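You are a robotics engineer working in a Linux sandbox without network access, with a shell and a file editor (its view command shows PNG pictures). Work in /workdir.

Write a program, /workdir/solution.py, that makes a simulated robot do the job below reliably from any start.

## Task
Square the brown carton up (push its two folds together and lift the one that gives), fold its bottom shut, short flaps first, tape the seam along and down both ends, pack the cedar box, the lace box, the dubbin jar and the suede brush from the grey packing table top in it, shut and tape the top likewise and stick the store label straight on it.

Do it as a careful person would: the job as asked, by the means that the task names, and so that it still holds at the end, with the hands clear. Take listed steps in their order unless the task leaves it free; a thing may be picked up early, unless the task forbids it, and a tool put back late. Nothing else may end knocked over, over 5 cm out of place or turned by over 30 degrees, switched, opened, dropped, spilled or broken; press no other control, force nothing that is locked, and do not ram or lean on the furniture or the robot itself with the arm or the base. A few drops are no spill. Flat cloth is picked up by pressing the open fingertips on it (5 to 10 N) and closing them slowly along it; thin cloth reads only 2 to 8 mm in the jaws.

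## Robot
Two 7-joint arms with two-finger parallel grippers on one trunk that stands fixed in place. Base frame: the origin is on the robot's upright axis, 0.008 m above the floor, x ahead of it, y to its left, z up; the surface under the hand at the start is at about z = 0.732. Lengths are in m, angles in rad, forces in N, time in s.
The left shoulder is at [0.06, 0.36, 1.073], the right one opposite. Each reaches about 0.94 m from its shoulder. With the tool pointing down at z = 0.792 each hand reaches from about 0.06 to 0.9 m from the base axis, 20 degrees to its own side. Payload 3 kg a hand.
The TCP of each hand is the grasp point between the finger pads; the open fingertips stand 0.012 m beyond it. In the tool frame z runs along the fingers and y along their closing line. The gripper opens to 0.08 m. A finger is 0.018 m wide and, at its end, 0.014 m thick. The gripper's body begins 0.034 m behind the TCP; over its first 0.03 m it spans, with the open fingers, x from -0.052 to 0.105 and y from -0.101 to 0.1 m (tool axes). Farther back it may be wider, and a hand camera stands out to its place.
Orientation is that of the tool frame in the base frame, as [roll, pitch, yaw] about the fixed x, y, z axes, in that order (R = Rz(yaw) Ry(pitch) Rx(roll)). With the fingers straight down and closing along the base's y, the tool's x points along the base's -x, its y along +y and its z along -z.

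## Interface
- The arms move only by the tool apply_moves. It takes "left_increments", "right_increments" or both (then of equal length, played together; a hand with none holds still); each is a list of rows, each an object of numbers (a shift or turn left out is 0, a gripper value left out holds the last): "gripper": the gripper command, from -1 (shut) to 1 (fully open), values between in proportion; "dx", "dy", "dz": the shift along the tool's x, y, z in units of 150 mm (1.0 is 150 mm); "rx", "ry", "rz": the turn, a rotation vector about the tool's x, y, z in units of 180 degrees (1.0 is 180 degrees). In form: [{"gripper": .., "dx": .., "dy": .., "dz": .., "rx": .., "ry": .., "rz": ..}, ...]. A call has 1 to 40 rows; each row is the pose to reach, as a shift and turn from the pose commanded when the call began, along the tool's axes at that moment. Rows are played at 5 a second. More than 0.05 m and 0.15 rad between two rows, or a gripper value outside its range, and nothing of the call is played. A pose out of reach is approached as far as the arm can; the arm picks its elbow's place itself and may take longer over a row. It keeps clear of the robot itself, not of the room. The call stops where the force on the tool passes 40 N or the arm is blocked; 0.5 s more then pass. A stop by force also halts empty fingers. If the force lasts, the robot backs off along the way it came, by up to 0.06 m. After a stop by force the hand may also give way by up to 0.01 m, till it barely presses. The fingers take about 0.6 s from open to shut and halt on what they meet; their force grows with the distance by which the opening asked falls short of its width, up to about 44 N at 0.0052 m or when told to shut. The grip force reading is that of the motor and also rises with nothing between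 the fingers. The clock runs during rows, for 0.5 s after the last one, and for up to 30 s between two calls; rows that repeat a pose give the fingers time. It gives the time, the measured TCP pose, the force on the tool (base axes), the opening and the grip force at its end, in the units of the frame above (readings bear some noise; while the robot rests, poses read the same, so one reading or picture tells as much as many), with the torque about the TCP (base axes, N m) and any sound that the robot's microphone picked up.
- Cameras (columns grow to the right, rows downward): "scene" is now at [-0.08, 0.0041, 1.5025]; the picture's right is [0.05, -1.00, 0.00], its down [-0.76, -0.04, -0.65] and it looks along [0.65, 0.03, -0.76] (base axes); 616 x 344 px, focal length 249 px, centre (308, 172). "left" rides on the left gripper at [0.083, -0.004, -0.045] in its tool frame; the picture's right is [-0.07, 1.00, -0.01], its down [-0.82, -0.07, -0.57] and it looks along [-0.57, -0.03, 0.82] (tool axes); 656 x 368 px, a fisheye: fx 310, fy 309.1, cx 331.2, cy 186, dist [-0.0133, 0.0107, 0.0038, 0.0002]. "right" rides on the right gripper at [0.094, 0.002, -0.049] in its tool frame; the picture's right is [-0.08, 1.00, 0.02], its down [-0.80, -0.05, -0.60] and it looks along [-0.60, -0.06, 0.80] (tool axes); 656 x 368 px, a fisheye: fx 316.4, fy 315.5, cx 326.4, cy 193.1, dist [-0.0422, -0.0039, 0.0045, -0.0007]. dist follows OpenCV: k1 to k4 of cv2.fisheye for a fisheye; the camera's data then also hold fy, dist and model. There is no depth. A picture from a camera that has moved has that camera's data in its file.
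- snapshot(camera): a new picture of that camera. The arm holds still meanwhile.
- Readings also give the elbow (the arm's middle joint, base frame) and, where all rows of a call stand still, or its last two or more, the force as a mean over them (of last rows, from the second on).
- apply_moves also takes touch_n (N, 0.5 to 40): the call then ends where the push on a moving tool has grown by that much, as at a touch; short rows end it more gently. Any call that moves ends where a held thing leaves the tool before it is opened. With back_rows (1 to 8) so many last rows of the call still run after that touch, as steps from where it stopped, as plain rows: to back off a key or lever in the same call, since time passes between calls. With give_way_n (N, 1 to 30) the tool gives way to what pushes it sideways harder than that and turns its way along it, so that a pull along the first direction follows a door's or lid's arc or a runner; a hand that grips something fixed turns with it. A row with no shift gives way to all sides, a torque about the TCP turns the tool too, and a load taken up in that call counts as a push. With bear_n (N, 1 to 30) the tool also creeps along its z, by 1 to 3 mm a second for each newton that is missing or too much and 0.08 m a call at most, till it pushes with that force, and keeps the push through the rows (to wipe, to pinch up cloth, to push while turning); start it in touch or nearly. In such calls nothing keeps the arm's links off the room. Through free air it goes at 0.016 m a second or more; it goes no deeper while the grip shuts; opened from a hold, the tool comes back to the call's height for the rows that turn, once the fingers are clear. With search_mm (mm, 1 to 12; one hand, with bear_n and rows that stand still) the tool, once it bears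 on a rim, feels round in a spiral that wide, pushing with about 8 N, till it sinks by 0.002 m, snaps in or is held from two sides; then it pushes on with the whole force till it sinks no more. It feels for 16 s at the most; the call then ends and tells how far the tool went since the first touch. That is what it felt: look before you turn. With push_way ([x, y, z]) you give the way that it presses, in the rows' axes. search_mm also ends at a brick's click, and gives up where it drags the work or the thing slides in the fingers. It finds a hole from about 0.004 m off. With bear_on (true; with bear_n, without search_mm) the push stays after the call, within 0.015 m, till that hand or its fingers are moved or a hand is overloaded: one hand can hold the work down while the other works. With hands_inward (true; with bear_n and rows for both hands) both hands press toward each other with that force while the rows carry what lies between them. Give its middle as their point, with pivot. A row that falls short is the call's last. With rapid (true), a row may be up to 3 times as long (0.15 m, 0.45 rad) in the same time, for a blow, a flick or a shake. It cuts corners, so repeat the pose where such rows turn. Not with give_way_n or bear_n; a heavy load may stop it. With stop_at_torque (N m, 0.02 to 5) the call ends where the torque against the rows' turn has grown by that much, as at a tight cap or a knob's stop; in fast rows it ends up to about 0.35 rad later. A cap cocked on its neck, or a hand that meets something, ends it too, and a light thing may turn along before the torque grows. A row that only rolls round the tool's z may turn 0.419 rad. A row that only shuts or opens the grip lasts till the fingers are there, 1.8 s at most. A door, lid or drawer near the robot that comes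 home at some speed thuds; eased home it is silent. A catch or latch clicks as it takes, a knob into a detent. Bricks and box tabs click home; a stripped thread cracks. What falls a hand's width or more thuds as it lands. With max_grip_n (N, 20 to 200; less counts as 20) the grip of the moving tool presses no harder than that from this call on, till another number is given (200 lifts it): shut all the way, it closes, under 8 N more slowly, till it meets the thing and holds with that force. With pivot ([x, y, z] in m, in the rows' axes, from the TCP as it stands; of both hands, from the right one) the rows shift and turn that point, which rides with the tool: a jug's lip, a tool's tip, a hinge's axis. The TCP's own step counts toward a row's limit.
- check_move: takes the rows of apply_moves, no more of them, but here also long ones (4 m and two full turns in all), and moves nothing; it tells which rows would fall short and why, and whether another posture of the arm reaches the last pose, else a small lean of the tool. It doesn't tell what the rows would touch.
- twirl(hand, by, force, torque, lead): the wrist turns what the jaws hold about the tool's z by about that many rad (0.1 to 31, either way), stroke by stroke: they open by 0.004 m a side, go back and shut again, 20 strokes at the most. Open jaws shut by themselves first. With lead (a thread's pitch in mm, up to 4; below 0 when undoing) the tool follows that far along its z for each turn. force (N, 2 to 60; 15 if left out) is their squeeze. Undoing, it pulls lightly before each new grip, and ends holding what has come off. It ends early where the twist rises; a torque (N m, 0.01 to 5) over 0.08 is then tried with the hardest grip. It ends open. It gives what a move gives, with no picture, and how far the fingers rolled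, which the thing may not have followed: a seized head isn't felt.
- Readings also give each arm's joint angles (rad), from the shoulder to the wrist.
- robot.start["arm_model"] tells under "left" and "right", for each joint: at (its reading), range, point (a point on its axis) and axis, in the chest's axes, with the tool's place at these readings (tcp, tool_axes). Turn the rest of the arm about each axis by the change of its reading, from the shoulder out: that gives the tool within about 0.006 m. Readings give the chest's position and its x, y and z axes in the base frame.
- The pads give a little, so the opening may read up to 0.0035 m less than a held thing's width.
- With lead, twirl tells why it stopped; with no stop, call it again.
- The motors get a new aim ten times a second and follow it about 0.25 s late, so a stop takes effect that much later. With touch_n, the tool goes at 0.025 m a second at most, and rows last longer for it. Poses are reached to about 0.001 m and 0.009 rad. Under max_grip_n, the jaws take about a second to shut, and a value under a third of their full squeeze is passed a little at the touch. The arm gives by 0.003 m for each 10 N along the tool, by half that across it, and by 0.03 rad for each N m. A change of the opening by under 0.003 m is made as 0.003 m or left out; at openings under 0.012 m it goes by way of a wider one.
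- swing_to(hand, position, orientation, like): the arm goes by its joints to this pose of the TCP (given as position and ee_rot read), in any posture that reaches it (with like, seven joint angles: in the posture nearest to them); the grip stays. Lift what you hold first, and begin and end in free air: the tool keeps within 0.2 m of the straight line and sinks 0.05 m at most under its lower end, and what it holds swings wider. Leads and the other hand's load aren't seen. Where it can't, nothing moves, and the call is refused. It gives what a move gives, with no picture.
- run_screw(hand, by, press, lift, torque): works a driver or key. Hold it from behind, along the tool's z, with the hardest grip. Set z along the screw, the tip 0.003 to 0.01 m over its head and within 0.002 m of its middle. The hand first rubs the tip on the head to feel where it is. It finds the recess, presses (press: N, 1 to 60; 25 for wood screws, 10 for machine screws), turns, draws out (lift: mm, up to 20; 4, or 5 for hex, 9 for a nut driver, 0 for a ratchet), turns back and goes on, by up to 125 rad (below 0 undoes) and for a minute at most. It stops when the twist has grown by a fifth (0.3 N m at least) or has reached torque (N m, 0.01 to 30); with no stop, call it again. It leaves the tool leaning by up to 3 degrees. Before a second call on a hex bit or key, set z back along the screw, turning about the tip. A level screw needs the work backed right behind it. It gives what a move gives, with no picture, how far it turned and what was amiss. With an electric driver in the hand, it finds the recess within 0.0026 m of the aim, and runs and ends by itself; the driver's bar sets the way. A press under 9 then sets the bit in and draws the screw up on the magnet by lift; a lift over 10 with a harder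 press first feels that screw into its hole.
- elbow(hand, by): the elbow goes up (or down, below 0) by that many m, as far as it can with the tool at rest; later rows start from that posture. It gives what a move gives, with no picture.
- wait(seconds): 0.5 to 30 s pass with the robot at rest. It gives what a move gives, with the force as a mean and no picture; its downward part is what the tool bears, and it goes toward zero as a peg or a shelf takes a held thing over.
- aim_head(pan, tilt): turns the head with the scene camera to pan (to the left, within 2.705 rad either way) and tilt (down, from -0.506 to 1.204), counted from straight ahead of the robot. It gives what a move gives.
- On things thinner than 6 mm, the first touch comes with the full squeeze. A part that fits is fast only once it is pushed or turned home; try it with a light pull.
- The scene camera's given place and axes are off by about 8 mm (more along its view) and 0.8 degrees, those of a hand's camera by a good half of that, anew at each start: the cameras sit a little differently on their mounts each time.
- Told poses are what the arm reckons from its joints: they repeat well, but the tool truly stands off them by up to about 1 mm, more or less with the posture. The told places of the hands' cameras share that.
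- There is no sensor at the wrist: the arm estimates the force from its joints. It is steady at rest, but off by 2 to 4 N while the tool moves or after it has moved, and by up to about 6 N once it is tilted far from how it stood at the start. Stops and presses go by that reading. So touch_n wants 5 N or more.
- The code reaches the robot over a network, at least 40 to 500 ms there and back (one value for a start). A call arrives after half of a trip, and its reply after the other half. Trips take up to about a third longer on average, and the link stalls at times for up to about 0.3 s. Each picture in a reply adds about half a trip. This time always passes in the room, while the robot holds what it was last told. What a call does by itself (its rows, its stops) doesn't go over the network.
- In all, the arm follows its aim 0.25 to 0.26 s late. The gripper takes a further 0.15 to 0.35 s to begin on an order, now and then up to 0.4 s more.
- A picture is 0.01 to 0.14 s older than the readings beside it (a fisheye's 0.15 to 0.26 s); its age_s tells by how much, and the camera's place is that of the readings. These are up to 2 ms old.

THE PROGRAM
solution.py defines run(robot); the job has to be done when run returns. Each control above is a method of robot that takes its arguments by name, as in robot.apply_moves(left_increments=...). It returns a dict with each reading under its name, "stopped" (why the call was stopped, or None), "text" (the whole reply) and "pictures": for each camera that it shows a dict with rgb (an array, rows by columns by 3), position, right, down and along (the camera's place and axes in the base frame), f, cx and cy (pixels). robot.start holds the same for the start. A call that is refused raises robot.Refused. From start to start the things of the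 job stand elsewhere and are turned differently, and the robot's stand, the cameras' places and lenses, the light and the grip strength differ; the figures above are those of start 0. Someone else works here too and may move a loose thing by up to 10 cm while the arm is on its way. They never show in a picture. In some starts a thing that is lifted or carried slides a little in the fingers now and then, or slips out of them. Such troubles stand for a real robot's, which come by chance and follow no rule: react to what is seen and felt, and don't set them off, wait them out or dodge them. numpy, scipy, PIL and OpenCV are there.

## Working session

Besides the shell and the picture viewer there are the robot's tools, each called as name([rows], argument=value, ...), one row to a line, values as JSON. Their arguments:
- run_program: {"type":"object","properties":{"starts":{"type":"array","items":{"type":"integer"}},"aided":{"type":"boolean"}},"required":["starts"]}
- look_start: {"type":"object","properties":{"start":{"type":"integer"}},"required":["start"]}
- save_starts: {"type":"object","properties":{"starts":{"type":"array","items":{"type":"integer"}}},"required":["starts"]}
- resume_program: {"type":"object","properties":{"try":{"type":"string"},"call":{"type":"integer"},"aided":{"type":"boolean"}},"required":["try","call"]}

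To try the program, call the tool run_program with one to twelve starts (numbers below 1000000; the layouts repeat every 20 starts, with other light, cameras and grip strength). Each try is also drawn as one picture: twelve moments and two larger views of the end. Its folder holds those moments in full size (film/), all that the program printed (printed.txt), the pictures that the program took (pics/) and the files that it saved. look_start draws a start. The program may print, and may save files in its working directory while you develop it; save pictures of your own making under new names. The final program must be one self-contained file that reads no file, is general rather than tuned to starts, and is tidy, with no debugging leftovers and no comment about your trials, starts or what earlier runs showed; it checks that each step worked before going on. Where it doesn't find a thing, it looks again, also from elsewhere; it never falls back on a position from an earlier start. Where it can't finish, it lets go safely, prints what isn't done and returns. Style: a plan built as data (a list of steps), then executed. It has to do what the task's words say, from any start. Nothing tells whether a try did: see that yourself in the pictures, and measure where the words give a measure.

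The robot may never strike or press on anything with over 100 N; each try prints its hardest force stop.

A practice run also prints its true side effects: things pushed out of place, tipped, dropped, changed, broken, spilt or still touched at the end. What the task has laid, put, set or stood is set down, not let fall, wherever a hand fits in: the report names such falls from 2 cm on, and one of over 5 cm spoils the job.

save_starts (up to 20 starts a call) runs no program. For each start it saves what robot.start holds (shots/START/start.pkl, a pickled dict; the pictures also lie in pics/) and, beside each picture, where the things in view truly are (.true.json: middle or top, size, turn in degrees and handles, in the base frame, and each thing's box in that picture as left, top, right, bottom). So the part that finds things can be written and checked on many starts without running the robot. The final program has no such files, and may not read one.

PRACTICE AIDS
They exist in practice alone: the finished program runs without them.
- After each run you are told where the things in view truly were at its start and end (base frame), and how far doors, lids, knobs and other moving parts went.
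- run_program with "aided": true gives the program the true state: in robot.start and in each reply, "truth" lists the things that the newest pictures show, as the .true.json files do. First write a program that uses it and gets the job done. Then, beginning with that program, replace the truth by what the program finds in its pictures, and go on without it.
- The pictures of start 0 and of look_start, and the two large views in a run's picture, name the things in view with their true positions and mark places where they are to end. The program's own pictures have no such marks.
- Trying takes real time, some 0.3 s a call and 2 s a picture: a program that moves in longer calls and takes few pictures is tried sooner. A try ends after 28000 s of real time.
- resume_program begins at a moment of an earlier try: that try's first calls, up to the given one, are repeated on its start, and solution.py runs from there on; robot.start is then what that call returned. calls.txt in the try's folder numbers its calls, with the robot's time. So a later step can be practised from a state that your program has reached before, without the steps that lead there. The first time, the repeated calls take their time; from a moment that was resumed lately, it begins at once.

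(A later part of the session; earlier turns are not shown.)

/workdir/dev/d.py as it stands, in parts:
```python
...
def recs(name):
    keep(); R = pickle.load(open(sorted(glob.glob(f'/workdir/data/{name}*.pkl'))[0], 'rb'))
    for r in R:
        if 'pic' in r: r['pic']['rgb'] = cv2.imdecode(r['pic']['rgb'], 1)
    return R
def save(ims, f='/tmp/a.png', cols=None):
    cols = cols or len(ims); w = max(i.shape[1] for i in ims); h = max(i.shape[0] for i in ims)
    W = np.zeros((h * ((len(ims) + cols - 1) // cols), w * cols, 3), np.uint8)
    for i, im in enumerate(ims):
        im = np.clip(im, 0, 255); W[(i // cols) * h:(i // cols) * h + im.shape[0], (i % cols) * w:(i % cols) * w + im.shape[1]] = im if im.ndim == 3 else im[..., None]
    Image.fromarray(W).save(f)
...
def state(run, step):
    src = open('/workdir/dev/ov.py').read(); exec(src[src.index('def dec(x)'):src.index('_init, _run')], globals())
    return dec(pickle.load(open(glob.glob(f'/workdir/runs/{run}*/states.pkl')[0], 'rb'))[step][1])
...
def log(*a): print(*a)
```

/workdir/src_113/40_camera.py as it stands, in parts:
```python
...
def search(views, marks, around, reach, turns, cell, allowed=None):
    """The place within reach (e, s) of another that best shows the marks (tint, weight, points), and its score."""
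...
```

run_program(starts=[1040,1189,1176,1038,147,1026,1128,1047,1141,1120,1185,1020], aided=true)

```text
start 1040: the program ran to its end; ended at 871 s after 487 calls; force stops 0; side effects: none; picture: runs/114_start1040/film.png
truly, at the start (base frame, m): brown carton middle [0.487, 0.106, 0.734], turned -2.0 degrees; cedar box middle [0.541, 0.416, 0.75], turned -110.0 degrees; brown carton inside top [0.485, 0.061, 0.81], turned -2.0 degrees; lace box middle [0.725, 0.322, 0.745], turned -136.0 degrees; dubbin jar middle [0.53, 0.291, 0.754], turned -115.0 degrees; suede brush middle [0.418, 0.425, 0.748], turned 98.0 degrees; store label middle [0.503, -0.375, 0.807], turned -97.0 degrees; brown carton left top flap middle [0.455, 0.192, 0.74], turned to 0.0 degrees (shut 90.0, open 0.0); brown carton front top flap middle [0.49, 0.194, 0.734], turned to 0.0 degrees (shut 90.0, open 0.0); brown carton back bottom flap middle [0.633, 0.01, 0.743], turned to 0.0 degrees (shut 90.0, open 0.0); brown carton left wall middle [0.452, 0.107, 0.74], turned to 2.0 degrees (shut 90.0, open 0.0); brown carton back top flap middle [0.64, 0.188, 0.743], turned to 0.0 degrees (shut 90.0, open 0.0); brown carton front bottom flap middle [0.483, 0.017, 0.734], turned to 0.0 degrees (shut 90.0, open 0.0); red tape gun middle [0.563, -0.223, 0.761], turned -9.0 degrees; brown carton back wall middle [0.636, 0.099, 0.743], turned to 178.0 degrees (shut 90.0, open 0.0); brown carton left bottom flap middle [0.448, 0.022, 0.74], turned to 0.0 degrees (shut 90.0, open 0.0)
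truly, at the end (base frame, m): brown carton middle [0.597, 0.002, 0.784], turned -177.0 degrees; store label middle [0.589, 0.041, 0.837], turned -86.0 degrees; label feeder middle [0.54, -0.379, 0.769], turned -97.0 degrees
truly, parts that move: brown carton left top flap turns from 90 (shut) to 0 (open) degrees: 0 at the start, 0 to 98.1 on the way, 90 at the end; brown carton front top flap turns from 90 (shut) to 0 (open) degrees: 0 at the start, -49 to 90.3 on the way, 90.3 at the end; brown carton back bottom flap turns from 90 (shut) to 0 (open) degrees: 0 at the start, -2 to 90.3 on the way, 90.1 at the end; brown carton left wall turns from 90 (shut) to 0 (open) degrees: 2 at the start, 2 to 127.6 on the way, 87.5 at the end; brown carton back top flap turns from 90 (shut) to 0 (open) degrees: 0 at the start, -49.4 to 90.3 on the way, 90.3 at the end; brown carton front bottom flap turns from 90 (shut) to 0 (open) degrees: 0 at the start, -2.4 to 90.3 on the way, 90 at the end; brown carton back wall turns from 90 (shut) to 0 (open) degrees: 178 at the start, 52.4 to 178 on the way, 92.5 at the end; brown carton left bottom flap turns from 90 (shut) to 0 (open) degrees: 0 at the start, 0 to 97.9 on the way, 89.8 at the end
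The carton is packed, taped and labelled.

start 1189: the program ran to its end; ended at 885 s after 484 calls; force stops 0; side effects: none; picture: runs/114_start1189/film.png
truly, at the start (base frame, m): brown carton middle [0.39, 0.039, 0.735], turned -78.0 degrees; cedar box middle [0.634, 0.083, 0.751], turned 39.0 degrees; brown carton inside top [0.346, 0.03, 0.812], turned -78.0 degrees; lace box middle [0.626, 0.29, 0.746], turned 1.0 degrees; dubbin jar middle [0.602, -0.053, 0.755], turned -179.0 degrees; suede brush middle [0.462, 0.365, 0.749], turned -175.0 degrees; store label middle [0.467, -0.526, 0.808], turned -121.0 degrees; brown carton back top flap middle [0.507, -0.09, 0.744], turned to 0.0 degrees (shut 90.0, open 0.0); store box lid middle [0.866, 0.328, 0.86], turned -92.0 degrees; brown carton back wall middle [0.42, -0.108, 0.744], turned to 178.0 degrees (shut 90.0, open 0.0); red tape gun middle [0.517, -0.351, 0.762], turned -29.0 degrees; brown carton left top flap middle [0.466, 0.09, 0.741], turned to 0.0 degrees (shut 90.0, open 0.0); leaflet middle [0.886, -0.067, 0.866], turned -95.0 degrees; store box middle [0.866, 0.328, 0.801], turned -92.0 degrees; brown carton front top flap middle [0.477, 0.057, 0.735], turned to 0.0 degrees (shut 90.0, open 0.0); brown carton back bottom flap middle [0.333, -0.126, 0.744], turned to 0.0 degrees (shut 90.0, open 0.0)
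truly, at the end (base frame, m): brown carton middle [0.564, -0.019, 0.786], turned -179.0 degrees; store label middle [0.553, 0.018, 0.838], turned -89.0 degrees; label feeder middle [0.5, -0.545, 0.771], turned -121.0 degrees; red tape gun middle [0.513, -0.349, 0.762], turned -27.0 degrees
truly, parts that move: brown carton back top flap turns from 90 (shut) to 0 (open) degrees: 0 at the start, -49.5 to 90.3 on the way, 90.3 at the end; brown carton back wall turns from 90 (shut) to 0 (open) degrees: 178 at the start, 53 to 178 on the way, 92.5 at the end; brown carton left top flap turns from 90 (shut) to 0 (open) degrees: 0 at the start, 0 to 97.3 on the way, 90 at the end; brown carton front top flap turns from 90 (shut) to 0 (open) degrees: 0 at the start, -49 to 90.3 on the way, 90.3 at the end; brown carton back bottom flap turns from 90 (shut) to 0 (open) degrees: 0 at the start, -1.8 to 90.3 on the way, 90.1 at the end; brown carton right bottom flap turns from 90 (shut) to 0 (open) degrees: -0 at the start, -0 to 96.4 on the way, 89.8 at the end; brown carton left wall turns from 90 (shut) to 0 (open) degrees: 2 at the start, 2 to 127 on the way, 87.5 at the end; brown carton right wall turns from 90 (shut) to 0 (open) degrees: 2 at the start, 2 to 127 on the way, 87.5 at the end
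The carton is packed, taped and labelled.

start 1176: the program ran to its end; ended at 996 s after 496 calls; force stops 0; side effects: none; picture: runs/114_start1176/film.png
truly, at the start (base frame, m): brown carton middle [0.573, 0.106, 0.75], turned -81.0 degrees; cedar box middle [0.597, 0.357, 0.766], turned -94.0 degrees; brown carton inside top [0.529, 0.099, 0.827], turned -81.0 degrees; lace box middle [0.707, 0.281, 0.761], turned -54.0 degrees; dubbin jar middle [0.385, 0.531, 0.77], turned -122.0 degrees; suede brush middle [0.428, 0.329, 0.764], turned 116.0 degrees; store label middle [0.609, -0.449, 0.823], turned -43.0 degrees; brown carton back bottom flap middle [0.51, -0.056, 0.759], turned to 0.0 degrees (shut 90.0, open 0.0); brown carton back wall middle [0.598, -0.042, 0.759], turned to 178.0 degrees (shut 90.0, open 0.0); brown carton front bottom flap middle [0.486, 0.092, 0.75], turned to 0.0 degrees (shut 90.0, open 0.0); brown carton left bottom flap middle [0.484, 0.127, 0.756], turned to 0.0 degrees (shut 90.0, open 0.0); brown carton back top flap middle [0.685, -0.027, 0.759], turned to 0.0 degrees (shut 90.0, open 0.0); brown carton left wall middle [0.568, 0.141, 0.756], turned to 2.0 degrees (shut 90.0, open 0.0); red tape gun middle [0.638, -0.219, 0.777], turned -6.0 degrees; brown carton front top flap middle [0.661, 0.121, 0.75], turned to 0.0 degrees (shut 90.0, open 0.0); brown carton left top flap middle [0.652, 0.155, 0.756], turned to 0.0 degrees (shut 90.0, open 0.0)
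truly, at the end (base frame, m): brown carton middle [0.551, 0.001, 0.801], turned -174.0 degrees; store label middle [0.54, 0.038, 0.853], turned -83.0 degrees; label feeder middle [0.635, -0.422, 0.786], turned -43.0 degrees
truly, parts that move: brown carton back bottom flap turns from 90 (shut) to 0 (open) degrees: 0 at the start, -1.9 to 90.3 on the way, 90.1 at the end; brown carton back wall turns from 90 (shut) to 0 (open) degrees: 178 at the start, 52.8 to 178 on the way, 92.5 at the end; brown carton front bottom flap turns from 90 (shut) to 0 (open) degrees: 0 at the start, -2.3 to 90.3 on the way, 90 at the end; brown carton left bottom flap turns from 90 (shut) to 0 (open) degrees: 0 at the start, 0 to 99 on the way, 89.8 at the end; brown carton back top flap turns from 90 (shut) to 0 (open) degrees: 0 at the start, -49.2 to 90.3 on the way, 90.3 at the end; brown carton left wall turns from 90 (shut) to 0 (open) degrees: 2 at the start, 2 to 127.2 on the way, 87.5 at the end; brown carton front top flap turns from 90 (shut) to 0 (open) degrees: 0 at the start, -48.8 to 90.3 on the way, 90.3 at the end; brown carton left top flap turns from 90 (shut) to 0 (open) degrees: 0 at the start, 0 to 96.8 on the way, 90 at the end
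Trying to tape the bottom: the right hand is empty
The carton is packed, taped and labelled.

start 1038: the program ran to its end; ended at 1023 s after 563 calls; force stops 0; side effects: none; picture: runs/114_start1038/film.png
truly, at the start (base frame, m): brown carton middle [0.603, 0.359, 0.734], turned -67.0 degrees; cedar box middle [0.501, 0.753, 0.75], turned 26.0 degrees; brown carton inside top [0.562, 0.342, 0.81], turned -67.0 degrees; lace box middle [0.61, 0.561, 0.745], turned -102.0 degrees; dubbin jar middle [0.422, 0.525, 0.754], turned -81.0 degrees; suede brush middle [0.36, 0.639, 0.748], turned 148.0 degrees; store label middle [0.725, -0.202, 0.807], turned -43.0 degrees; red tape gun middle [0.625, 0.023, 0.761], turned -8.0 degrees; brown carton back bottom flap middle [0.579, 0.187, 0.743], turned to 0.0 degrees (shut 90.0, open 0.0); brown carton back wall middle [0.661, 0.221, 0.743], turned to 178.0 degrees (shut 90.0, open 0.0); brown carton front bottom flap middle [0.521, 0.325, 0.734], turned to 0.0 degrees (shut 90.0, open 0.0); brown carton left bottom flap middle [0.511, 0.359, 0.74], turned to 0.0 degrees (shut 90.0, open 0.0); brown carton back top flap middle [0.743, 0.255, 0.743], turned to 0.0 degrees (shut 90.0, open 0.0); brown carton left wall middle [0.589, 0.392, 0.74], turned to 2.0 degrees (shut 90.0, open 0.0); label feeder middle [0.751, -0.175, 0.769], turned -43.0 degrees
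truly, at the end (base frame, m): brown carton middle [0.512, 0.134, 0.784], turned -168.0 degrees; store label middle [0.447, 0.161, 0.837], turned -78.0 degrees; brown carton back top flap middle [0.482, 0.246, 0.835], turned to 90.3 degrees (shut 90.0, open 0.0); brown carton back wall middle [0.474, 0.283, 0.784], turned to 92.5 degrees (shut 90.0, open 0.0); brown carton right top flap middle [0.421, 0.195, 0.831], turned to 90.0 degrees (shut 90.0, open 0.0)
truly, parts that move: brown carton back bottom flap turns from 90 (shut) to 0 (open) degrees: 0 at the start, -2.1 to 90.3 on the way, 90 at the end; brown carton back wall turns from 90 (shut) to 0 (open) degrees: 178 at the start, 53.1 to 178 on the way, 92.5 at the end; brown carton front bottom flap turns from 90 (shut) to 0 (open) degrees: 0 at the start, -2.4 to 90.3 on the way, 90 at the end; brown carton left bottom flap turns from 90 (shut) to 0 (open) degrees: 0 at the start, 0 to 97.7 on the way, 89.7 at the end; brown carton back top flap turns from 90 (shut) to 0 (open) degrees: 0 at the start, -49.3 to 90.3 on the way, 90.3 at the end; brown carton left wall turns from 90 (shut) to 0 (open) degrees: 2 at the start, 2 to 126.9 on the way, 87.5 at the end; brown carton right bottom flap turns from 90 (shut) to 0 (open) degrees: -0 at the start, -0 to 96.9 on the way, 89.7 at the end; brown carton left top flap turns from 90 (shut) to 0 (open) degrees: 0 at the start, 0 to 97.5 on the way, 90 at the end
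Trying to pack the cedar box: the left hand is empty
Trying to pack the cedar box: the left hand is empty
Trying to pack the lace box: the left hand is empty
The carton is packed, taped and labelled.

start 147: the program ran to its end; ended at 884 s after 489 calls; force stops 0; side effects: none; picture: runs/114_start147/film.png
truly, at the start (base frame, m): brown carton middle [0.619, 0.074, 0.738], turned -108.0 degrees; cedar box middle [0.618, 0.253, 0.754], turned -11.0 degrees; brown carton inside top [0.577, 0.088, 0.815], turned -108.0 degrees; lace box middle [0.812, 0.264, 0.749], turned 60.0 degrees; dubbin jar middle [0.523, 0.325, 0.758], turned -73.0 degrees; suede brush middle [0.61, 0.429, 0.752], turned 66.0 degrees; store label middle [0.693, -0.465, 0.811], turned -92.0 degrees; brown carton back wall middle [0.572, -0.069, 0.747], turned to 178.0 degrees (shut 90.0, open 0.0); brown carton back bottom flap middle [0.488, -0.041, 0.747], turned to 0.0 degrees (shut 90.0, open 0.0); brown carton back top flap middle [0.657, -0.096, 0.747], turned to 0.0 degrees (shut 90.0, open 0.0); red tape gun middle [0.63, -0.315, 0.765], turned 35.0 degrees; brown carton front bottom flap middle [0.535, 0.102, 0.738], turned to 0.0 degrees (shut 90.0, open 0.0); brown carton left bottom flap middle [0.549, 0.134, 0.744], turned to 0.0 degrees (shut 90.0, open 0.0); brown carton left wall middle [0.63, 0.107, 0.744], turned to 2.0 degrees (shut 90.0, open 0.0); brown carton front top flap middle [0.703, 0.046, 0.738], turned to 0.0 degrees (shut 90.0, open 0.0); brown carton left top flap middle [0.711, 0.081, 0.744], turned to 0.0 degrees (shut 90.0, open 0.0)
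truly, at the end (base frame, m): brown carton middle [0.586, -0.038, 0.789], turned -177.0 degrees; store label middle [0.577, -0.002, 0.841], turned -87.0 degrees
truly, parts that move: brown carton back wall turns from 90 (shut) to 0 (open) degrees: 178 at the start, 52.6 to 178 on the way, 92.6 at the end; brown carton back bottom flap turns from 90 (shut) to 0 (open) degrees: 0 at the start, -2 to 90.3 on the way, 90.1 at the end; brown carton back top flap turns from 90 (shut) to 0 (open) degrees: 0 at the start, -49.6 to 90.3 on the way, 90.3 at the end; brown carton front bottom flap turns from 90 (shut) to 0 (open) degrees: 0 at the start, -2.4 to 90.3 on the way, 90 at the end; brown carton left bottom flap turns from 90 (shut) to 0 (open) degrees: 0 at the start, 0 to 99.3 on the way, 89.8 at the end; brown carton left wall turns from 90 (shut) to 0 (open) degrees: 2 at the start, 2 to 127.4 on the way, 87.4 at the end; brown carton front top flap turns from 90 (shut) to 0 (open) degrees: 0 at the start, -49.2 to 90.3 on the way, 90.3 at the end; brown carton left top flap turns from 90 (shut) to 0 (open) degrees: 0 at the start, 0 to 97.7 on the way, 90 at the end
The carton is packed, taped and labelled.

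start 1026: the program ran to its end; ended at 917 s after 488 calls; force stops 1, the hardest at 46 N; side effects: none; picture: runs/114_start1026/film.png
truly, at the start (base frame, m): brown carton middle [0.548, 0.187, 0.738], turned -57.0 degrees; cedar box middle [0.695, 0.505, 0.754], turned 167.0 degrees; brown carton inside top [0.511, 0.163, 0.815], turned -57.0 degrees; lace box middle [0.595, 0.401, 0.749], turned -108.0 degrees; dubbin jar middle [0.546, 0.496, 0.758], turned -147.0 degrees; suede brush middle [0.726, 0.332, 0.752], turned -126.0 degrees; store label middle [0.635, -0.396, 0.811], turned -46.0 degrees; brown carton back bottom flap middle [0.556, 0.013, 0.747], turned to 0.1 degrees (shut 90.0, open 0.0); brown carton back wall middle [0.63, 0.062, 0.747], turned to 178.0 degrees (shut 90.0, open 0.0); brown carton front bottom flap middle [0.474, 0.139, 0.738], turned to 0.0 degrees (shut 90.0, open 0.0); brown carton left bottom flap middle [0.458, 0.17, 0.745], turned to 0.0 degrees (shut 90.0, open 0.0); brown carton left top flap middle [0.6, 0.263, 0.745], turned to 0.0 degrees (shut 90.0, open 0.0); red tape gun middle [0.695, -0.15, 0.765], turned -33.0 degrees; brown carton left wall middle [0.529, 0.217, 0.745], turned to 2.0 degrees (shut 90.0, open 0.0); brown carton front top flap middle [0.622, 0.236, 0.738], turned to 0.0 degrees (shut 90.0, open 0.0); brown carton back top flap middle [0.704, 0.111, 0.747], turned to 0.0 degrees (shut 90.0, open 0.0)
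truly, at the end (base frame, m): brown carton middle [0.556, 0.047, 0.788], turned -175.0 degrees; store label middle [0.495, 0.081, 0.841], turned -85.0 degrees
truly, parts that move: brown carton back bottom flap turns from 90 (shut) to 0 (open) degrees: 0.1 at the start, -2 to 90.3 on the way, 90.1 at the end; brown carton back wall turns from 90 (shut) to 0 (open) degrees: 178 at the start, 52.8 to 178 on the way, 92.5 at the end; brown carton front bottom flap turns from 90 (shut) to 0 (open) degrees: 0 at the start, -2.5 to 90.3 on the way, 90 at the end; brown carton left bottom flap turns from 90 (shut) to 0 (open) degrees: 0 at the start, 0 to 101.6 on the way, 89.7 at the end; brown carton left top flap turns from 90 (shut) to 0 (open) degrees: 0 at the start, 0 to 97.3 on the way, 90 at the end; brown carton left wall turns from 90 (shut) to 0 (open) degrees: 2 at the start, 2 to 127.2 on the way, 87.5 at the end; brown carton front top flap turns from 90 (shut) to 0 (open) degrees: 0 at the start, -48.6 to 90.3 on the way, 90.3 at the end; brown carton back top flap turns from 90 (shut) to 0 (open) degrees: 0 at the start, -55.4 to 90.3 on the way, 90.3 at the end
Trying to fold the long bottom flaps: stopped in row 13 (right hand): the force on the tool passed its limit at 46 N (the readings are from after the stop); the commanded pose is now the measured one
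The carton is packed, taped and labelled.

start 1128: the program ran to its end; ended at 964 s after 489 calls; force stops 0; side effects: none; picture: runs/114_start1128/film.png
truly, at the start (base frame, m): brown carton middle [0.602, 0.133, 0.74], turned -74.0 degrees; cedar box middle [0.63, 0.483, 0.756], turned -44.0 degrees; brown carton inside top [0.559, 0.12, 0.817], turned -74.0 degrees; lace box middle [0.551, 0.3, 0.751], turned -3.0 degrees; dubbin jar middle [0.431, 0.359, 0.76], turned -13.0 degrees; suede brush middle [0.504, 0.526, 0.754], turned -8.0 degrees; store label middle [0.522, -0.356, 0.813], turned -101.0 degrees; brown carton back bottom flap middle [0.558, -0.036, 0.749], turned to 0.0 degrees (shut 90.0, open 0.0); brown carton front bottom flap middle [0.517, 0.108, 0.74], turned to 0.0 degrees (shut 90.0, open 0.0); brown carton left bottom flap middle [0.511, 0.143, 0.746], turned to 0.0 degrees (shut 90.0, open 0.0); brown carton back wall middle [0.644, -0.011, 0.749], turned to 178.0 degrees (shut 90.0, open 0.0); red tape gun middle [0.572, -0.191, 0.767], turned -13.0 degrees; brown carton left wall middle [0.592, 0.166, 0.746], turned to 2.0 degrees (shut 90.0, open 0.0); brown carton back top flap middle [0.729, 0.014, 0.749], turned to 0.0 degrees (shut 90.0, open 0.0); brown carton front top flap middle [0.687, 0.157, 0.74], turned to 0.0 degrees (shut 90.0, open 0.0); brown carton left top flap middle [0.674, 0.19, 0.746], turned to 0.0 degrees (shut 90.0, open 0.0)
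truly, at the end (base frame, m): brown carton middle [0.564, 0.034, 0.791], turned -174.0 degrees; store label middle [0.555, 0.069, 0.843], turned -83.0 degrees; label feeder middle [0.56, -0.363, 0.776], turned -101.0 degrees
truly, parts that move: brown carton back bottom flap turns from 90 (shut) to 0 (open) degrees: 0 at the start, -2 to 90.3 on the way, 90.1 at the end; brown carton front bottom flap turns from 90 (shut) to 0 (open) degrees: 0 at the start, -2.5 to 90.3 on the way, 90 at the end; brown carton left bottom flap turns from 90 (shut) to 0 (open) degrees: 0 at the start, 0 to 96.3 on the way, 89.7 at the end; brown carton back wall turns from 90 (shut) to 0 (open) degrees: 178 at the start, 52.1 to 178 on the way, 92.5 at the end; brown carton left wall turns from 90 (shut) to 0 (open) degrees: 2 at the start, 2 to 127.9 on the way, 87.5 at the end; brown carton back top flap turns from 90 (shut) to 0 (open) degrees: 0 at the start, -49.5 to 90.3 on the way, 90.3 at the end; brown carton front top flap turns from 90 (shut) to 0 (open) degrees: 0 at the start, -49.5 to 90.3 on the way, 90.3 at the end; brown carton left top flap turns from 90 (shut) to 0 (open) degrees: 0 at the start, 0 to 98 on the way, 90 at the end
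Trying to pack the dubbin jar: the left hand is empty
The carton is packed, taped and labelled.

start 1047: the program ran to its end; ended at 1011 s after 482 calls; force stops 0; side effects: none; picture: runs/114_start1047/film.png
truly, at the start (base frame, m): brown carton middle [0.619, 0.074, 0.738], turned -108.0 degrees; cedar box middle [0.618, 0.253, 0.754], turned -11.0 degrees; brown carton inside top [0.577, 0.088, 0.815], turned -108.0 degrees; lace box middle [0.812, 0.264, 0.749], turned 60.0 degrees; dubbin jar middle [0.523, 0.325, 0.758], turned -73.0 degrees; suede brush middle [0.61, 0.429, 0.752], turned 66.0 degrees; store label middle [0.693, -0.465, 0.811], turned -92.0 degrees; brown carton back wall middle [0.572, -0.069, 0.747], turned to 178.0 degrees (shut 90.0, open 0.0); brown carton back bottom flap middle [0.488, -0.041, 0.747], turned to 0.0 degrees (shut 90.0, open 0.0); brown carton back top flap middle [0.657, -0.096, 0.747], turned to 0.0 degrees (shut 90.0, open 0.0); red tape gun middle [0.63, -0.315, 0.765], turned 35.0 degrees; brown carton left bottom flap middle [0.549, 0.134, 0.744], turned to 0.0 degrees (shut 90.0, open 0.0); brown carton left wall middle [0.63, 0.107, 0.744], turned to 2.0 degrees (shut 90.0, open 0.0); brown carton front bottom flap middle [0.535, 0.102, 0.738], turned to 0.0 degrees (shut 90.0, open 0.0); brown carton front top flap middle [0.703, 0.046, 0.738], turned to 0.0 degrees (shut 90.0, open 0.0); brown carton left top flap middle [0.711, 0.081, 0.744], turned to 0.0 degrees (shut 90.0, open 0.0)
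truly, at the end (base frame, m): brown carton middle [0.588, -0.037, 0.789], turned -179.0 degrees; store label middle [0.58, 0.001, 0.841], turned -88.0 degrees
truly, parts that move: brown carton back wall turns from 90 (shut) to 0 (open) degrees: 178 at the start, 52.8 to 178 on the way, 92.5 at the end; brown carton back bottom flap turns from 90 (shut) to 0 (open) degrees: 0 at the start, -2 to 90.3 on the way, 90 at the end; brown carton back top flap turns from 90 (shut) to 0 (open) degrees: 0 at the start, -49.4 to 90.3 on the way, 90.3 at the end; brown carton left bottom flap turns from 90 (shut) to 0 (open) degrees: 0 at the start, 0 to 100.6 on the way, 89.7 at the end; brown carton left wall turns from 90 (shut) to 0 (open) degrees: 2 at the start, 2 to 127.2 on the way, 87.5 at the end; brown carton front bottom flap turns from 90 (shut) to 0 (open) degrees: 0 at the start, -2.4 to 90.3 on the way, 90 at the end; brown carton front top flap turns from 90 (shut) to 0 (open) degrees: 0 at the start, -48.5 to 90.3 on the way, 90.3 at the end; brown carton left top flap turns from 90 (shut) to 0 (open) degrees: 0 at the start, 0 to 97.6 on the way, 90 at the end
The carton is packed, taped and labelled.

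start 1141: the program ran to its end; ended at 999 s after 526 calls; force stops 0; side effects: none; picture: runs/114_start1141/film.png
truly, at the start (base frame, m): brown carton middle [0.515, 0.17, 0.734], turned -74.0 degrees; cedar box middle [0.598, 0.548, 0.75], turned 110.0 degrees; brown carton inside top [0.472, 0.157, 0.81], turned -74.0 degrees; lace box middle [0.615, 0.388, 0.745], turned 10.0 degrees; dubbin jar middle [0.738, 0.259, 0.754], turned 43.0 degrees; suede brush middle [0.496, 0.493, 0.748], turned -139.0 degrees; store label middle [0.676, -0.383, 0.807], turned -62.0 degrees; brown carton left wall middle [0.506, 0.203, 0.74], turned to 2.0 degrees (shut 90.0, open 0.0); brown carton left top flap middle [0.587, 0.227, 0.74], turned to 0.0 degrees (shut 90.0, open 0.0); brown carton back wall middle [0.557, 0.025, 0.743], turned to 178.0 degrees (shut 90.0, open 0.0); brown carton back top flap middle [0.642, 0.05, 0.743], turned to 0.0 degrees (shut 90.0, open 0.0); brown carton left bottom flap middle [0.424, 0.18, 0.74], turned to 0.0 degrees (shut 90.0, open 0.0); brown carton front top flap middle [0.601, 0.194, 0.734], turned to 0.0 degrees (shut 90.0, open 0.0); brown carton back bottom flap middle [0.471, 0.001, 0.743], turned to 0.0 degrees (shut 90.0, open 0.0); red tape gun middle [0.684, -0.185, 0.761], turned -5.0 degrees; brown carton front bottom flap middle [0.43, 0.145, 0.734], turned to 0.0 degrees (shut 90.0, open 0.0)
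truly, at the end (base frame, m): brown carton middle [0.554, 0.004, 0.784], turned -174.0 degrees; store label middle [0.543, 0.041, 0.837], turned -82.0 degrees
truly, parts that move: brown carton left wall turns from 90 (shut) to 0 (open) degrees: 2 at the start, 2 to 127.1 on the way, 87.5 at the end; brown carton left top flap turns from 90 (shut) to 0 (open) degrees: 0 at the start, 0 to 96.1 on the way, 90 at the end; brown carton back wall turns from 90 (shut) to 0 (open) degrees: 178 at the start, 52.9 to 178 on the way, 92.5 at the end; brown carton back top flap turns from 90 (shut) to 0 (open) degrees: 0 at the start, -49.9 to 90.3 on the way, 90.3 at the end; brown carton left bottom flap turns from 90 (shut) to 0 (open) degrees: 0 at the start, 0 to 99.5 on the way, 89.7 at the end; brown carton front top flap turns from 90 (shut) to 0 (open) degrees: 0 at the start, -49.1 to 90.3 on the way, 90.3 at the end; brown carton back bottom flap turns from 90 (shut) to 0 (open) degrees: 0 at the start, -1.9 to 90.3 on the way, 90 at the end; brown carton front bottom flap turns from 90 (shut) to 0 (open) degrees: 0 at the start, -2.4 to 90.3 on the way, 90 at the end
Trying to tape the top: the tape does not run down both ends
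The carton is packed, taped and labelled.

start 1120: the program ran to its end; ended at 931 s after 517 calls; force stops 0; side effects: none; picture: runs/114_start1120/film.png
truly, at the start (base frame, m): brown carton middle [0.487, 0.106, 0.734], turned -2.0 degrees; cedar box middle [0.541, 0.416, 0.75], turned -110.0 degrees; brown carton inside top [0.485, 0.061, 0.81], turned -2.0 degrees; lace box middle [0.725, 0.322, 0.745], turned -136.0 degrees; dubbin jar middle [0.53, 0.291, 0.754], turned -115.0 degrees; suede brush middle [0.418, 0.425, 0.748], turned 98.0 degrees; store label middle [0.503, -0.375, 0.807], turned -97.0 degrees; red tape gun middle [0.563, -0.223, 0.761], turned -9.0 degrees; brown carton back bottom flap middle [0.633, 0.01, 0.743], turned to 0.0 degrees (shut 90.0, open 0.0); store box lid middle [0.846, -0.39, 0.858], turned -98.0 degrees; leaflet middle [0.913, 0.034, 0.864], turned -94.0 degrees; brown carton back wall middle [0.636, 0.099, 0.743], turned to 178.0 degrees (shut 90.0, open 0.0); brown carton front bottom flap middle [0.483, 0.017, 0.734], turned to 0.0 degrees (shut 90.0, open 0.0); label feeder middle [0.54, -0.38, 0.769], turned -97.0 degrees; store box middle [0.846, -0.39, 0.8], turned -98.0 degrees; brown carton left bottom flap middle [0.448, 0.022, 0.74], turned to 0.0 degrees (shut 90.0, open 0.0)
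truly, at the end (base frame, m): brown carton middle [0.567, 0.004, 0.784], turned -173.0 degrees; store label middle [0.562, 0.04, 0.837], turned -82.0 degrees; label feeder middle [0.54, -0.38, 0.769], turned -97.0 degrees
truly, parts that move: brown carton back bottom flap turns from 90 (shut) to 0 (open) degrees: 0 at the start, -1.9 to 90.3 on the way, 90.1 at the end; brown carton back wall turns from 90 (shut) to 0 (open) degrees: 178 at the start, 52.7 to 178 on the way, 92.5 at the end; brown carton front bottom flap turns from 90 (shut) to 0 (open) degrees: 0 at the start, -2.3 to 90.3 on the way, 90 at the end; brown carton left bottom flap turns from 90 (shut) to 0 (open) degrees: 0 at the start, 0 to 97.3 on the way, 89.7 at the end; brown carton left top flap turns from 90 (shut) to 0 (open) degrees: 0 at the start, 0 to 98 on the way, 90 at the end; brown carton front top flap turns from 90 (shut) to 0 (open) degrees: 0 at the start, -49.7 to 90.3 on the way, 90.3 at the end; brown carton right bottom flap turns from 90 (shut) to 0 (open) degrees: -0 at the start, -0.1 to 97.5 on the way, 89.7 at the end; brown carton left wall turns from 90 (shut) to 0 (open) degrees: 2 at the start, 2 to 127.3 on the way, 87.5 at the end
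Trying to make room on the table: the left hand is empty
The carton is packed, taped and labelled.

start 1185: the program ran to its end; ended at 990 s after 549 calls; force stops 1, the hardest at 40 N; side effects: none; picture: runs/114_start1185/film.png
truly, at the start (base frame, m): brown carton middle [0.548, -0.058, 0.749], turned -100.0 degrees; cedar box middle [0.643, 0.218, 0.766], turned -43.0 degrees; brown carton inside top [0.504, -0.05, 0.826], turned -100.0 degrees; lace box middle [0.763, 0.099, 0.761], turned 171.0 degrees; dubbin jar middle [0.72, -0.095, 0.77], turned 149.0 degrees; suede brush middle [0.448, 0.3, 0.764], turned 90.0 degrees; store label middle [0.446, -0.568, 0.823], turned -100.0 degrees; brown carton back wall middle [0.522, -0.206, 0.758], turned to 178.0 degrees (shut 90.0, open 0.0); brown carton back bottom flap middle [0.435, -0.191, 0.758], turned to 0.0 degrees (shut 90.0, open 0.0); brown carton back top flap middle [0.61, -0.221, 0.758], turned to 0.0 degrees (shut 90.0, open 0.0); red tape gun middle [0.501, -0.417, 0.777], turned 13.0 degrees; brown carton front bottom flap middle [0.46, -0.043, 0.749], turned to 0.0 degrees (shut 90.0, open 0.0); brown carton front top flap middle [0.635, -0.073, 0.749], turned to 0.0 degrees (shut 90.0, open 0.0); brown carton left wall middle [0.553, -0.023, 0.756], turned to 2.0 degrees (shut 90.0, open 0.0); brown carton left bottom flap middle [0.47, -0.009, 0.756], turned to 0.0 degrees (shut 90.0, open 0.0); brown carton left top flap middle [0.637, -0.038, 0.756], turned to 0.0 degrees (shut 90.0, open 0.0)
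truly, at the end (base frame, m): brown carton middle [0.537, 0.003, 0.8], turned -178.0 degrees; store label middle [0.528, 0.045, 0.853], turned -88.0 degrees; label feeder middle [0.483, -0.575, 0.785], turned -101.0 degrees; red tape gun middle [0.502, -0.415, 0.777], turned 14.0 degrees
truly, parts that move: brown carton back wall turns from 90 (shut) to 0 (open) degrees: 178 at the start, 52.4 to 178 on the way, 92.5 at the end; brown carton back bottom flap turns from 90 (shut) to 0 (open) degrees: 0 at the start, -1.8 to 90.3 on the way, 90.1 at the end; brown carton back top flap turns from 90 (shut) to 0 (open) degrees: 0 at the start, -49.5 to 90.3 on the way, 90 at the end; brown carton front bottom flap turns from 90 (shut) to 0 (open) degrees: 0 at the start, -2.4 to 90.3 on the way, 90 at the end; brown carton front top flap turns from 90 (shut) to 0 (open) degrees: 0 at the start, -48.6 to 90.3 on the way, 90.1 at the end; brown carton left wall turns from 90 (shut) to 0 (open) degrees: 2 at the start, 2 to 127.6 on the way, 87.5 at the end; brown carton left bottom flap turns from 90 (shut) to 0 (open) degrees: 0 at the start, 0 to 97.1 on the way, 89.7 at the end; brown carton left top flap turns from 90 (shut) to 0 (open) degrees: 0 at the start, 0 to 96.5 on the way, 89.8 at the end
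Trying to pack the suede brush: the left hand is empty
The carton is packed, taped and labelled.

start 1020: the program ran to its end; ended at 901 s after 501 calls; force stops 0; side effects: none; picture: runs/114_start1020/film.png
truly, at the start (base frame, m): brown carton middle [0.487, 0.106, 0.734], turned -2.0 degrees; cedar box middle [0.541, 0.416, 0.75], turned -110.0 degrees; brown carton inside top [0.485, 0.061, 0.81], turned -2.0 degrees; lace box middle [0.725, 0.322, 0.745], turned -136.0 degrees; dubbin jar middle [0.53, 0.291, 0.754], turned -115.0 degrees; suede brush middle [0.418, 0.425, 0.748], turned 98.0 degrees; store label middle [0.503, -0.375, 0.807], turned -97.0 degrees; red tape gun middle [0.563, -0.223, 0.761], turned -9.0 degrees; brown carton left top flap middle [0.455, 0.192, 0.74], turned to 0.0 degrees (shut 90.0, open 0.0); brown carton front top flap middle [0.49, 0.194, 0.734], turned to 0.0 degrees (shut 90.0, open 0.0); brown carton back bottom flap middle [0.633, 0.01, 0.743], turned to 0.0 degrees (shut 90.0, open 0.0); brown carton left wall middle [0.452, 0.107, 0.74], turned to 2.0 degrees (shut 90.0, open 0.0); brown carton back top flap middle [0.64, 0.188, 0.743], turned to 0.0 degrees (shut 90.0, open 0.0); brown carton front bottom flap middle [0.483, 0.017, 0.734], turned to 0.0 degrees (shut 90.0, open 0.0); brown carton back wall middle [0.636, 0.099, 0.743], turned to 178.0 degrees (shut 90.0, open 0.0); label feeder middle [0.54, -0.38, 0.769], turned -97.0 degrees
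truly, at the end (base frame, m): brown carton middle [0.561, 0.002, 0.784], turned -174.0 degrees; store label middle [0.55, 0.04, 0.837], turned -83.0 degrees; label feeder middle [0.54, -0.38, 0.769], turned -97.0 degrees
truly, parts that move: brown carton left top flap turns from 90 (shut) to 0 (open) degrees: 0 at the start, 0 to 96.7 on the way, 90 at the end; brown carton front top flap turns from 90 (shut) to 0 (open) degrees: 0 at the start, -48.9 to 90.3 on the way, 90.3 at the end; brown carton back bottom flap turns from 90 (shut) to 0 (open) degrees: 0 at the start, -1.9 to 90.3 on the way, 90.1 at the end; brown carton left wall turns from 90 (shut) to 0 (open) degrees: 2 at the start, 2 to 127.4 on the way, 87.4 at the end; brown carton back top flap turns from 90 (shut) to 0 (open) degrees: 0 at the start, -49.2 to 90.3 on the way, 90.3 at the end; brown carton front bottom flap turns from 90 (shut) to 0 (open) degrees: 0 at the start, -2.3 to 90.3 on the way, 90 at the end; brown carton back wall turns from 90 (shut) to 0 (open) degrees: 178 at the start, 52.6 to 178 on the way, 92.6 at the end; brown carton left bottom flap turns from 90 (shut) to 0 (open) degrees: 0 at the start, 0 to 97.8 on the way, 89.7 at the end
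The carton is packed, taped and labelled.
```

```bash
cd /workdir && grep -B9 '^FAIL' runs/114_start1026/log.txt | cut -c1-200; echo; grep 'TAPE' runs/114_start1141/log.txt; grep -B6 -A3 '^FAIL\|40 N' runs/114_start1185/log.txt | cut -c1-190; grep 'PACKED' runs/114_start1185/log.txt; sed -n '/^def fold_long_flaps/,/^def fetch/p' src/60_steps.py
```

```text
  #107 t197 L1601 l [0.55  0.35  1.066] F[ 0 -2  0] w80.0 r [ 0.55  -0.11   1.066] F[0 0 1] w80.0 
CARTON on flaps [0.549 0.12 ] 6.8 86.5 [-1 58  0 58] agr 0.82 | true [0.55  0.119 0.862] yaw 6.0 tilt 90 bw=93 lbf=60 lw=87 rbf=55 rw=87
STEP 7 fold the long bottom flaps @107
  #108 t199 L1606 l* [0.55  0.35  1.066] F[ 0 -2  0] w80.0 r* [ 0.55  -0.11   1.066] F[0 0 1] w80.0 
  #112 t201 L1606 l [0.55  0.35  1.066] F[ 0 -2  0] w80.0 r [ 0.55  -0.11   1.066] F[ 0 -1 -1] w80.0 
CARTON on flaps [0.55  0.121] 7.1 86.8 [-1 57  0 58] agr 0.82 0.55 | true [0.55  0.119 0.862] yaw 6.0 tilt 90 bw=93 lbf=60 lw=87 rbf=55 rw=87
  #113 t203 L1635 l* [0.544 0.16  0.974] F[ 0 -1  0] w80.0 r* [0.592 0.022 1.013] F[ 1 -2  0] w80.0 
  #114 t205 L1637 l* [0.545 0.16  0.916] F[-3  0  5] w78.9 r [0.592 0.022 1.013] F[ 1 -2  0] w80.0 
  #115 t209 L1638 l [0.545 0.161 0.916] F[0 0 3] w79.7 r* [0.589 0.086 0.997] F[ 1 -1 11] w80.0 stopped in row 13 (right hand): the force on the tool passed its limit at 46 N (the readings are from af
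FAIL Blocked('stopped in row 13 (right hand): the force on the tool passed its limit at 46 N (the readings are from after the stop); the commanded pose is now the measured one') [2180, 1638, 363, 358]

TAPE [0.6  0.61 0.65 0.49 0.65 0.71 0.67 0.65 0.67 0.7  0.69 0.71 0.76 0.74 0.74 0.73 0.66]
TAPE [0.34 0.27 0.26 0.25]
TAPE [0.6  0.66 0.66 0.64]
TAPE [0.65 0.68 0.66 0.72 0.51 0.73 0.69 0.67 0.69 0.68 0.67 0.71 0.73 0.68 0.71 0.67 0.53]
TAPE [0.04 0.02 0.01 0.02]
TAPE [0.64 0.65 0.66 0.56 0.71 0.73 0.68 0.67 0.67 0.69 0.69 0.72 0.72 0.7  0.73 0.68 0.56]
TAPE [0.34 0.3  0.31 0.27]
TAPE [0.7  0.7  0.69 0.69]
  #292 t518 L1946 l* [0.38  0.469 1.15 ] F[-1  0  0] w79.6 r* [ 0.378 -0.47   1.148] F[0 1 2] w79.6 
FIND suede brush [  0.63    0.415 -79.003] [0.98 0.59] [-4.  0.]
  #296 t524 L1946 l* [0.63  0.644 1.078] F[-1  0  1] w79.6 r* [0.626 0.181 1.078] F[1 1 1] w79.6 
  #300 t526 L1946 l [0.63  0.645 1.077] F[-2  1  0] w79.6 r [0.626 0.181 1.078] F[1 0 1] w79.6 
  #301 t528 L1946 l [0.63  0.645 1.077] F[-2  1 -1] w79.6 r [0.626 0.181 1.077] F[0 0 1] w79.6 
FIND suede brush [  0.633   0.418 -84.268] [1.   0.89] [-1.  3.]
FAIL Slipped('the left hand is empty') [2180, 1944, 1897, 1291, 348, 411]
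  #305 t530 L0 l* [0.629 0.652 1.117] F[ 0  0 -2] w79.6 r [0.626 0.181 1.077] F[0 0 1] w79.6 
  #306 t532 L0 l [0.629 0.651 1.117] F[ 0  0 -2] w79.6 r* [0.626 0.176 1.116] F[ 1 -1  1] w79.6 
  #307 t535 L0 l* [0.38  0.471 1.15 ] F[1 2 0] w79.6 r [0.626 0.176 1.117] F[0 0 0] w79.6 
--
  #442 t775 L1849 l* [0.468 0.078 0.865] F[ 0  3 17] w34.7 r [ 0.499 -0.371  1.149] F[0 0 2] w80.0 
  #443 t777 L1434 l [0.468 0.078 0.865] F[ 0  2 17] w34.7 r* [ 0.458 -0.445  0.988] F[1 0 1] w80.0 
FIND tape gun [ 0.499 -0.417 13.922] [2.87 0.79] [0. 0.]
  #445 t779 L1434 l [0.468 0.078 0.865] F[ 0  5 17] w34.7 r* [ 0.458 -0.445  0.888] F[1 0 2] w80.0 
FIND tape gun [ 0.498 -0.418 13.895] [2.85 0.72] [-1. -1.]
  #447 t781 L1435 l [0.468 0.078 0.865] F[ 0  5 18] w34.7 r* [ 0.457 -0.445  0.823] F[1 0 2] w49.9 
  #448 t783 L1436 l [0.468 0.078 0.868] F[0 3 7] w35.1 r* [ 0.457 -0.445  0.789] F[0 0 3] w49.9 stopped in row 7 (right hand): the force on the tool passed its limit at 40 N (the readings ar
  #449 t785 L1440 l [0.468 0.078 0.868] F[1 3 6] w35.1 r* [ 0.457 -0.445  1.038] F[1 1 1] w49.9 
  #450 t787 L1434 l [0.468 0.078 0.868] F[0 3 6] w35.1 r* [ 0.457 -0.445  0.989] F[0 1 0] w80.0 
FIND tape gun [ 0.499 -0.417 13.91 ] [2.87 0.8 ] [-0. -0.]
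PACKED suede brush 1.0621463
PACKED cedar box 2.9467444
PACKED lace box 3.2838204
PACKED dubbin jar 2.3001258
def fold_long_flaps(bench):
    """The left hand keeps the short flaps down till the first long flap is over them, then folds the second."""
    arms, carton = bench.arms, carton_at_work_place(bench, {}, {'flaps': HALF_SHUT})
    rim, empty = carton.rim, carton.stance == 'on flaps'
    angles = [-10, 0, 12, 24, 36, 48] if empty else [-80, -60, -45, -30, -15, 0, 15, 30, 48]

    def on_flap_at(hand, angle, up=0.0):
        return on_long_flap(rim, hand, angle, up, by_edge=empty)

    arms.both((holding_short_flaps(rim, 0.12), on_flap_at('right', angles[0], 0.06 if empty else 0.14)),
              (holding_short_flaps(rim, 0.06), on_flap_at('right', angles[0], 0.015 if empty else 0.03)))
    arms.move('left', holding_short_flaps(rim, 0), step=0.01, hold=1)
    arms.move('right', *[on_flap_at('right', angle) for angle in angles[1:]], step=0.008, hold=1)
    arms.move('left', holding_short_flaps(rim, 0.115), holding_short_flaps(rim, 0.13).moved(0.08 * rim.s), step=0.02)
    arms.move('right', *[on_flap_at('right', angle) for angle in (57, 68, 79, 90)], on_flap_at('right', 90, -0.003), step=0.008, hold=1)
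    arms.bear('right', 14)
    arms.move('left', on_flap_at('left', angles[0], 0.05 if empty else 0.12), on_flap_at('left', angles[0], 0.015 if empty else 0.03))
    arms.move('left', *[on_flap_at('left', angle) for angle in (*angles[1:], 60, 75, 90)], on_flap_at('left', 90, -0.004), step=0.01, hold=3)
    arms.both(*[[on_flap_at(hand, angle) for hand in HANDS] for angle in (75, 60, 45, 30, 15)], step=0.012)
    arms.both([on_flap_at(hand, 0, 0.03) for hand in HANDS])
    arms.settle(*HANDS)
    expect(min(bench.see_carton({'flaps': HALF_SHUT}, {}).flaps[::2]) > 25, 'a long flap springs back too far')


def fetch_gun(bench):
```

```bash
cd /workdir && cat > /tmp/t.py <<'E'
exec(open('/workdir/dev/d.py').read())
for f in sorted(glob.glob('/workdir/runs/1[01][014]_*/log.txt')):
    run=f.split('/')[-2]
    try: z=state(run,1)['things']['table'].origin[2]
    except Exception: continue
    L=open(f).read().split('\n'); o=[]
    for i,l in enumerate(L[:-3]):
        if l.startswith('FIND tape gun') and re.search(r'r\*.*w(49|50)',L[i+1]) and re.search(r'r\*.*w(49|50)',L[i+2]):
            m=[re.search(r'r\* \[([^]]*)\] F\[([^]]*)\]',x) for x in L[i+1:i+4]]
            if all(m): o.append((round((float(m[1][1].split()[2])-z)*1000),[int(x[2].split()[2]) for x in m],'STOP'*('stopped' in L[i+2])))
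    if any(x[0]>38 for x in o): print(run,o)
E
python3 /tmp/t.py; grep -n 'TAPE' -B3 runs/114_start1141/log.txt | grep '#' | cut -c1-20 | tr '\n' ' '; cat > /tmp/t.py <<'E'
exec(open('/workdir/dev/d.py').read())
R=[r for r in recs('114_start1141') if r['tag']==17]; print([(r['call'],r['cam'][0]) for r in R])
R=[r for r in recs('114_start1026') if 115<r['call']<120]; save([r['pic']['rgb'] for r in R],cols=2)
E
python3 /tmp/t.py; grep -A28 'STEP 17' runs/114_start1141/log.txt | head -1;  awk '/STEP 17/{n++} n==1' runs/114_start1141/log.txt | grep -B1 ROLL | grep -v '^--' | sed 's/ l\*\? \[[^r]* r/ r/' | paste - - | cut -c1-150 | head -14
```

```text
100_start140 [(42, [0, 1, 0], ''), (43, [0, 0, -1], '')]
100_start143 [(42, [-2, -1, -1], ''), (42, [-1, -1, 2], '')]
100_start144 [(44, [-1, -1, -1], ''), (43, [-1, -1, -1], '')]
100_start145 [(42, [1, 2, 2], ''), (42, [2, 3, 3], '')]
100_start148 [(42, [1, 2, 2], ''), (42, [2, 3, 2], '')]
100_start150 [(40, [3, 2, 5], ''), (42, [0, 3, 0], '')]
111_start1040 [(42, [0, -1, -1], '')]
111_start1148 [(42, [0, 1, 2], ''), (43, [1, 2, 0], '')]
111_start1164 [(42, [-2, 0, -1], ''), (40, [-2, -2, 0], '')]
111_start1176 [(41, [2, 2, 2], '')]
114_start1020 [(42, [1, 2, 1], ''), (42, [1, 0, 0], '')]
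114_start1040 [(43, [-1, 0, 2], ''), (41, [0, 0, 0], '')]
114_start1047 [(42, [0, -1, -1], ''), (42, [1, 0, 4], '')]
114_start1120 [(43, [-1, -2, -2], ''), (42, [-1, -1, 0], '')]
114_start1128 [(42, [0, 0, 0], ''), (43, [0, 1, 3], '')]
114_start1185 [(41, [2, 3, 2], ''), (41, [2, 3, 1], 'STOP'), (41, [1, 2, 6], '')]
114_start147 [(41, [0, 0, -1], ''), (41, [0, 0, 1], '')]
175-  #176 t328 L185 177-  #177 t331 L185 404-  #401 t749 L185 406-  #402 t752 L185 503-  #485 t914 L185 505-  #486 t917 L185 [(335, 'l'), (336, 'r'), (337, 's'), (344, 'r'), (346, 'r'), (359, 'r'), (360, 's'), (387, 'r'), (388, 's'), (398, 'l'), (399, 'r'), (400, 's'), (403, 'l'), (404, 'r'), (405, 'l'), (406, 'r'), (407, 's'), (417, 'l'), (418, 'r'), (419, 's'), (426, 'r'), (428, 'r'), (441, 'r'), (442, 's'), (471, 'r'), (472, 's'), (482, 'l'), (483, 'r'), (484, 's'), (487, 'l'), (488, 'r')]
STEP 17 tape the top @333
  #358 t665 L1801 r* [0.705 0.097 0.953] F[ 2 -2 -6] w22.0 	ROLL 88 aim [140. -55.] give [-0.7 -0.7]
  #361 t667 L1803 r* [0.702 0.097 0.953] F[ 2 -2 -7] w22.0 	ROLL 88 aim [136. -55.] give [-0.8 -1.1]
  #362 t668 L1803 r* [0.691 0.096 0.953] F[ 2 -2 -7] w22.0 	ROLL 88 aim [125. -55.] give [ 1.8 -1.5]
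  #363 t669 L1803 r* [0.685 0.095 0.953] F[ 7  1 -6] w22.3  heard: rip	ROLL 88 aim [118.3 -55. ] give [ 4.  -1.8]
  #364 t670 L1803 r* [0.68  0.094 0.953] F[ 6  0 -9] w22.7 	ROLL 88 aim [113.7 -55. ] give [ 4.2 -1.4]
  #365 t674 L1804 r* [0.684 0.095 1.032] F[ 1 -1 -8] w22.0  heard: snap, rip	ROLL 88 aim [118.5  24.5] give [-1.  -1.4]
  #366 t676 L1805 r* [0.67  0.093 1.03 ] F[ 2 -1 -7] w22.0 	ROLL 88 aim [104.5  22.5] give [-1.1 -1. ]
  #367 t677 L1805 r* [0.67  0.093 1.022] F[ 0 -3  0] w22.0  heard: snap, rip	ROLL 88 aim [104.5  11.5] give [-1.1  1.4]
  #368 t678 L1805 r* [0.67  0.093 1.022] F[ 0 -3  2] w22.0 	ROLL 88 aim [104.5  10. ] give [-1.2  2.9]
  #369 t679 L1806 r* [0.67  0.093 1.022] F[ 0 -3  2] w22.0 	ROLL 88 aim [104.5  10. ] give [-1.2  2.9]
  #370 t682 L1807 r* [0.586 0.083 1.021] F[ 3 -2  2] w22.0  heard: rip, rip	ROLL 88 aim [20. 10.] give [-1.2  2.5]
  #373 t690 L1811 r* [0.391 0.059 1.022] F[ 2 -1 -7] w22.0  heard: rip, rip, rip	ROLL 70 aim [-123.5   14. ] give [-0.7 -1.5]
  #374 t692 L1813 r* [0.255 0.043 0.934] F[ 1  0 -5] w22.0 	ROLL 18 aim [-134.    12.5] give [-1.4 -2.1]
  #378 t702 L1817 r* [0.25  0.043 0.916] F[ 0  0 -6] w22.0 	ROLL 18 aim [-138.   -6.] give [-0.9  0.3]
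```

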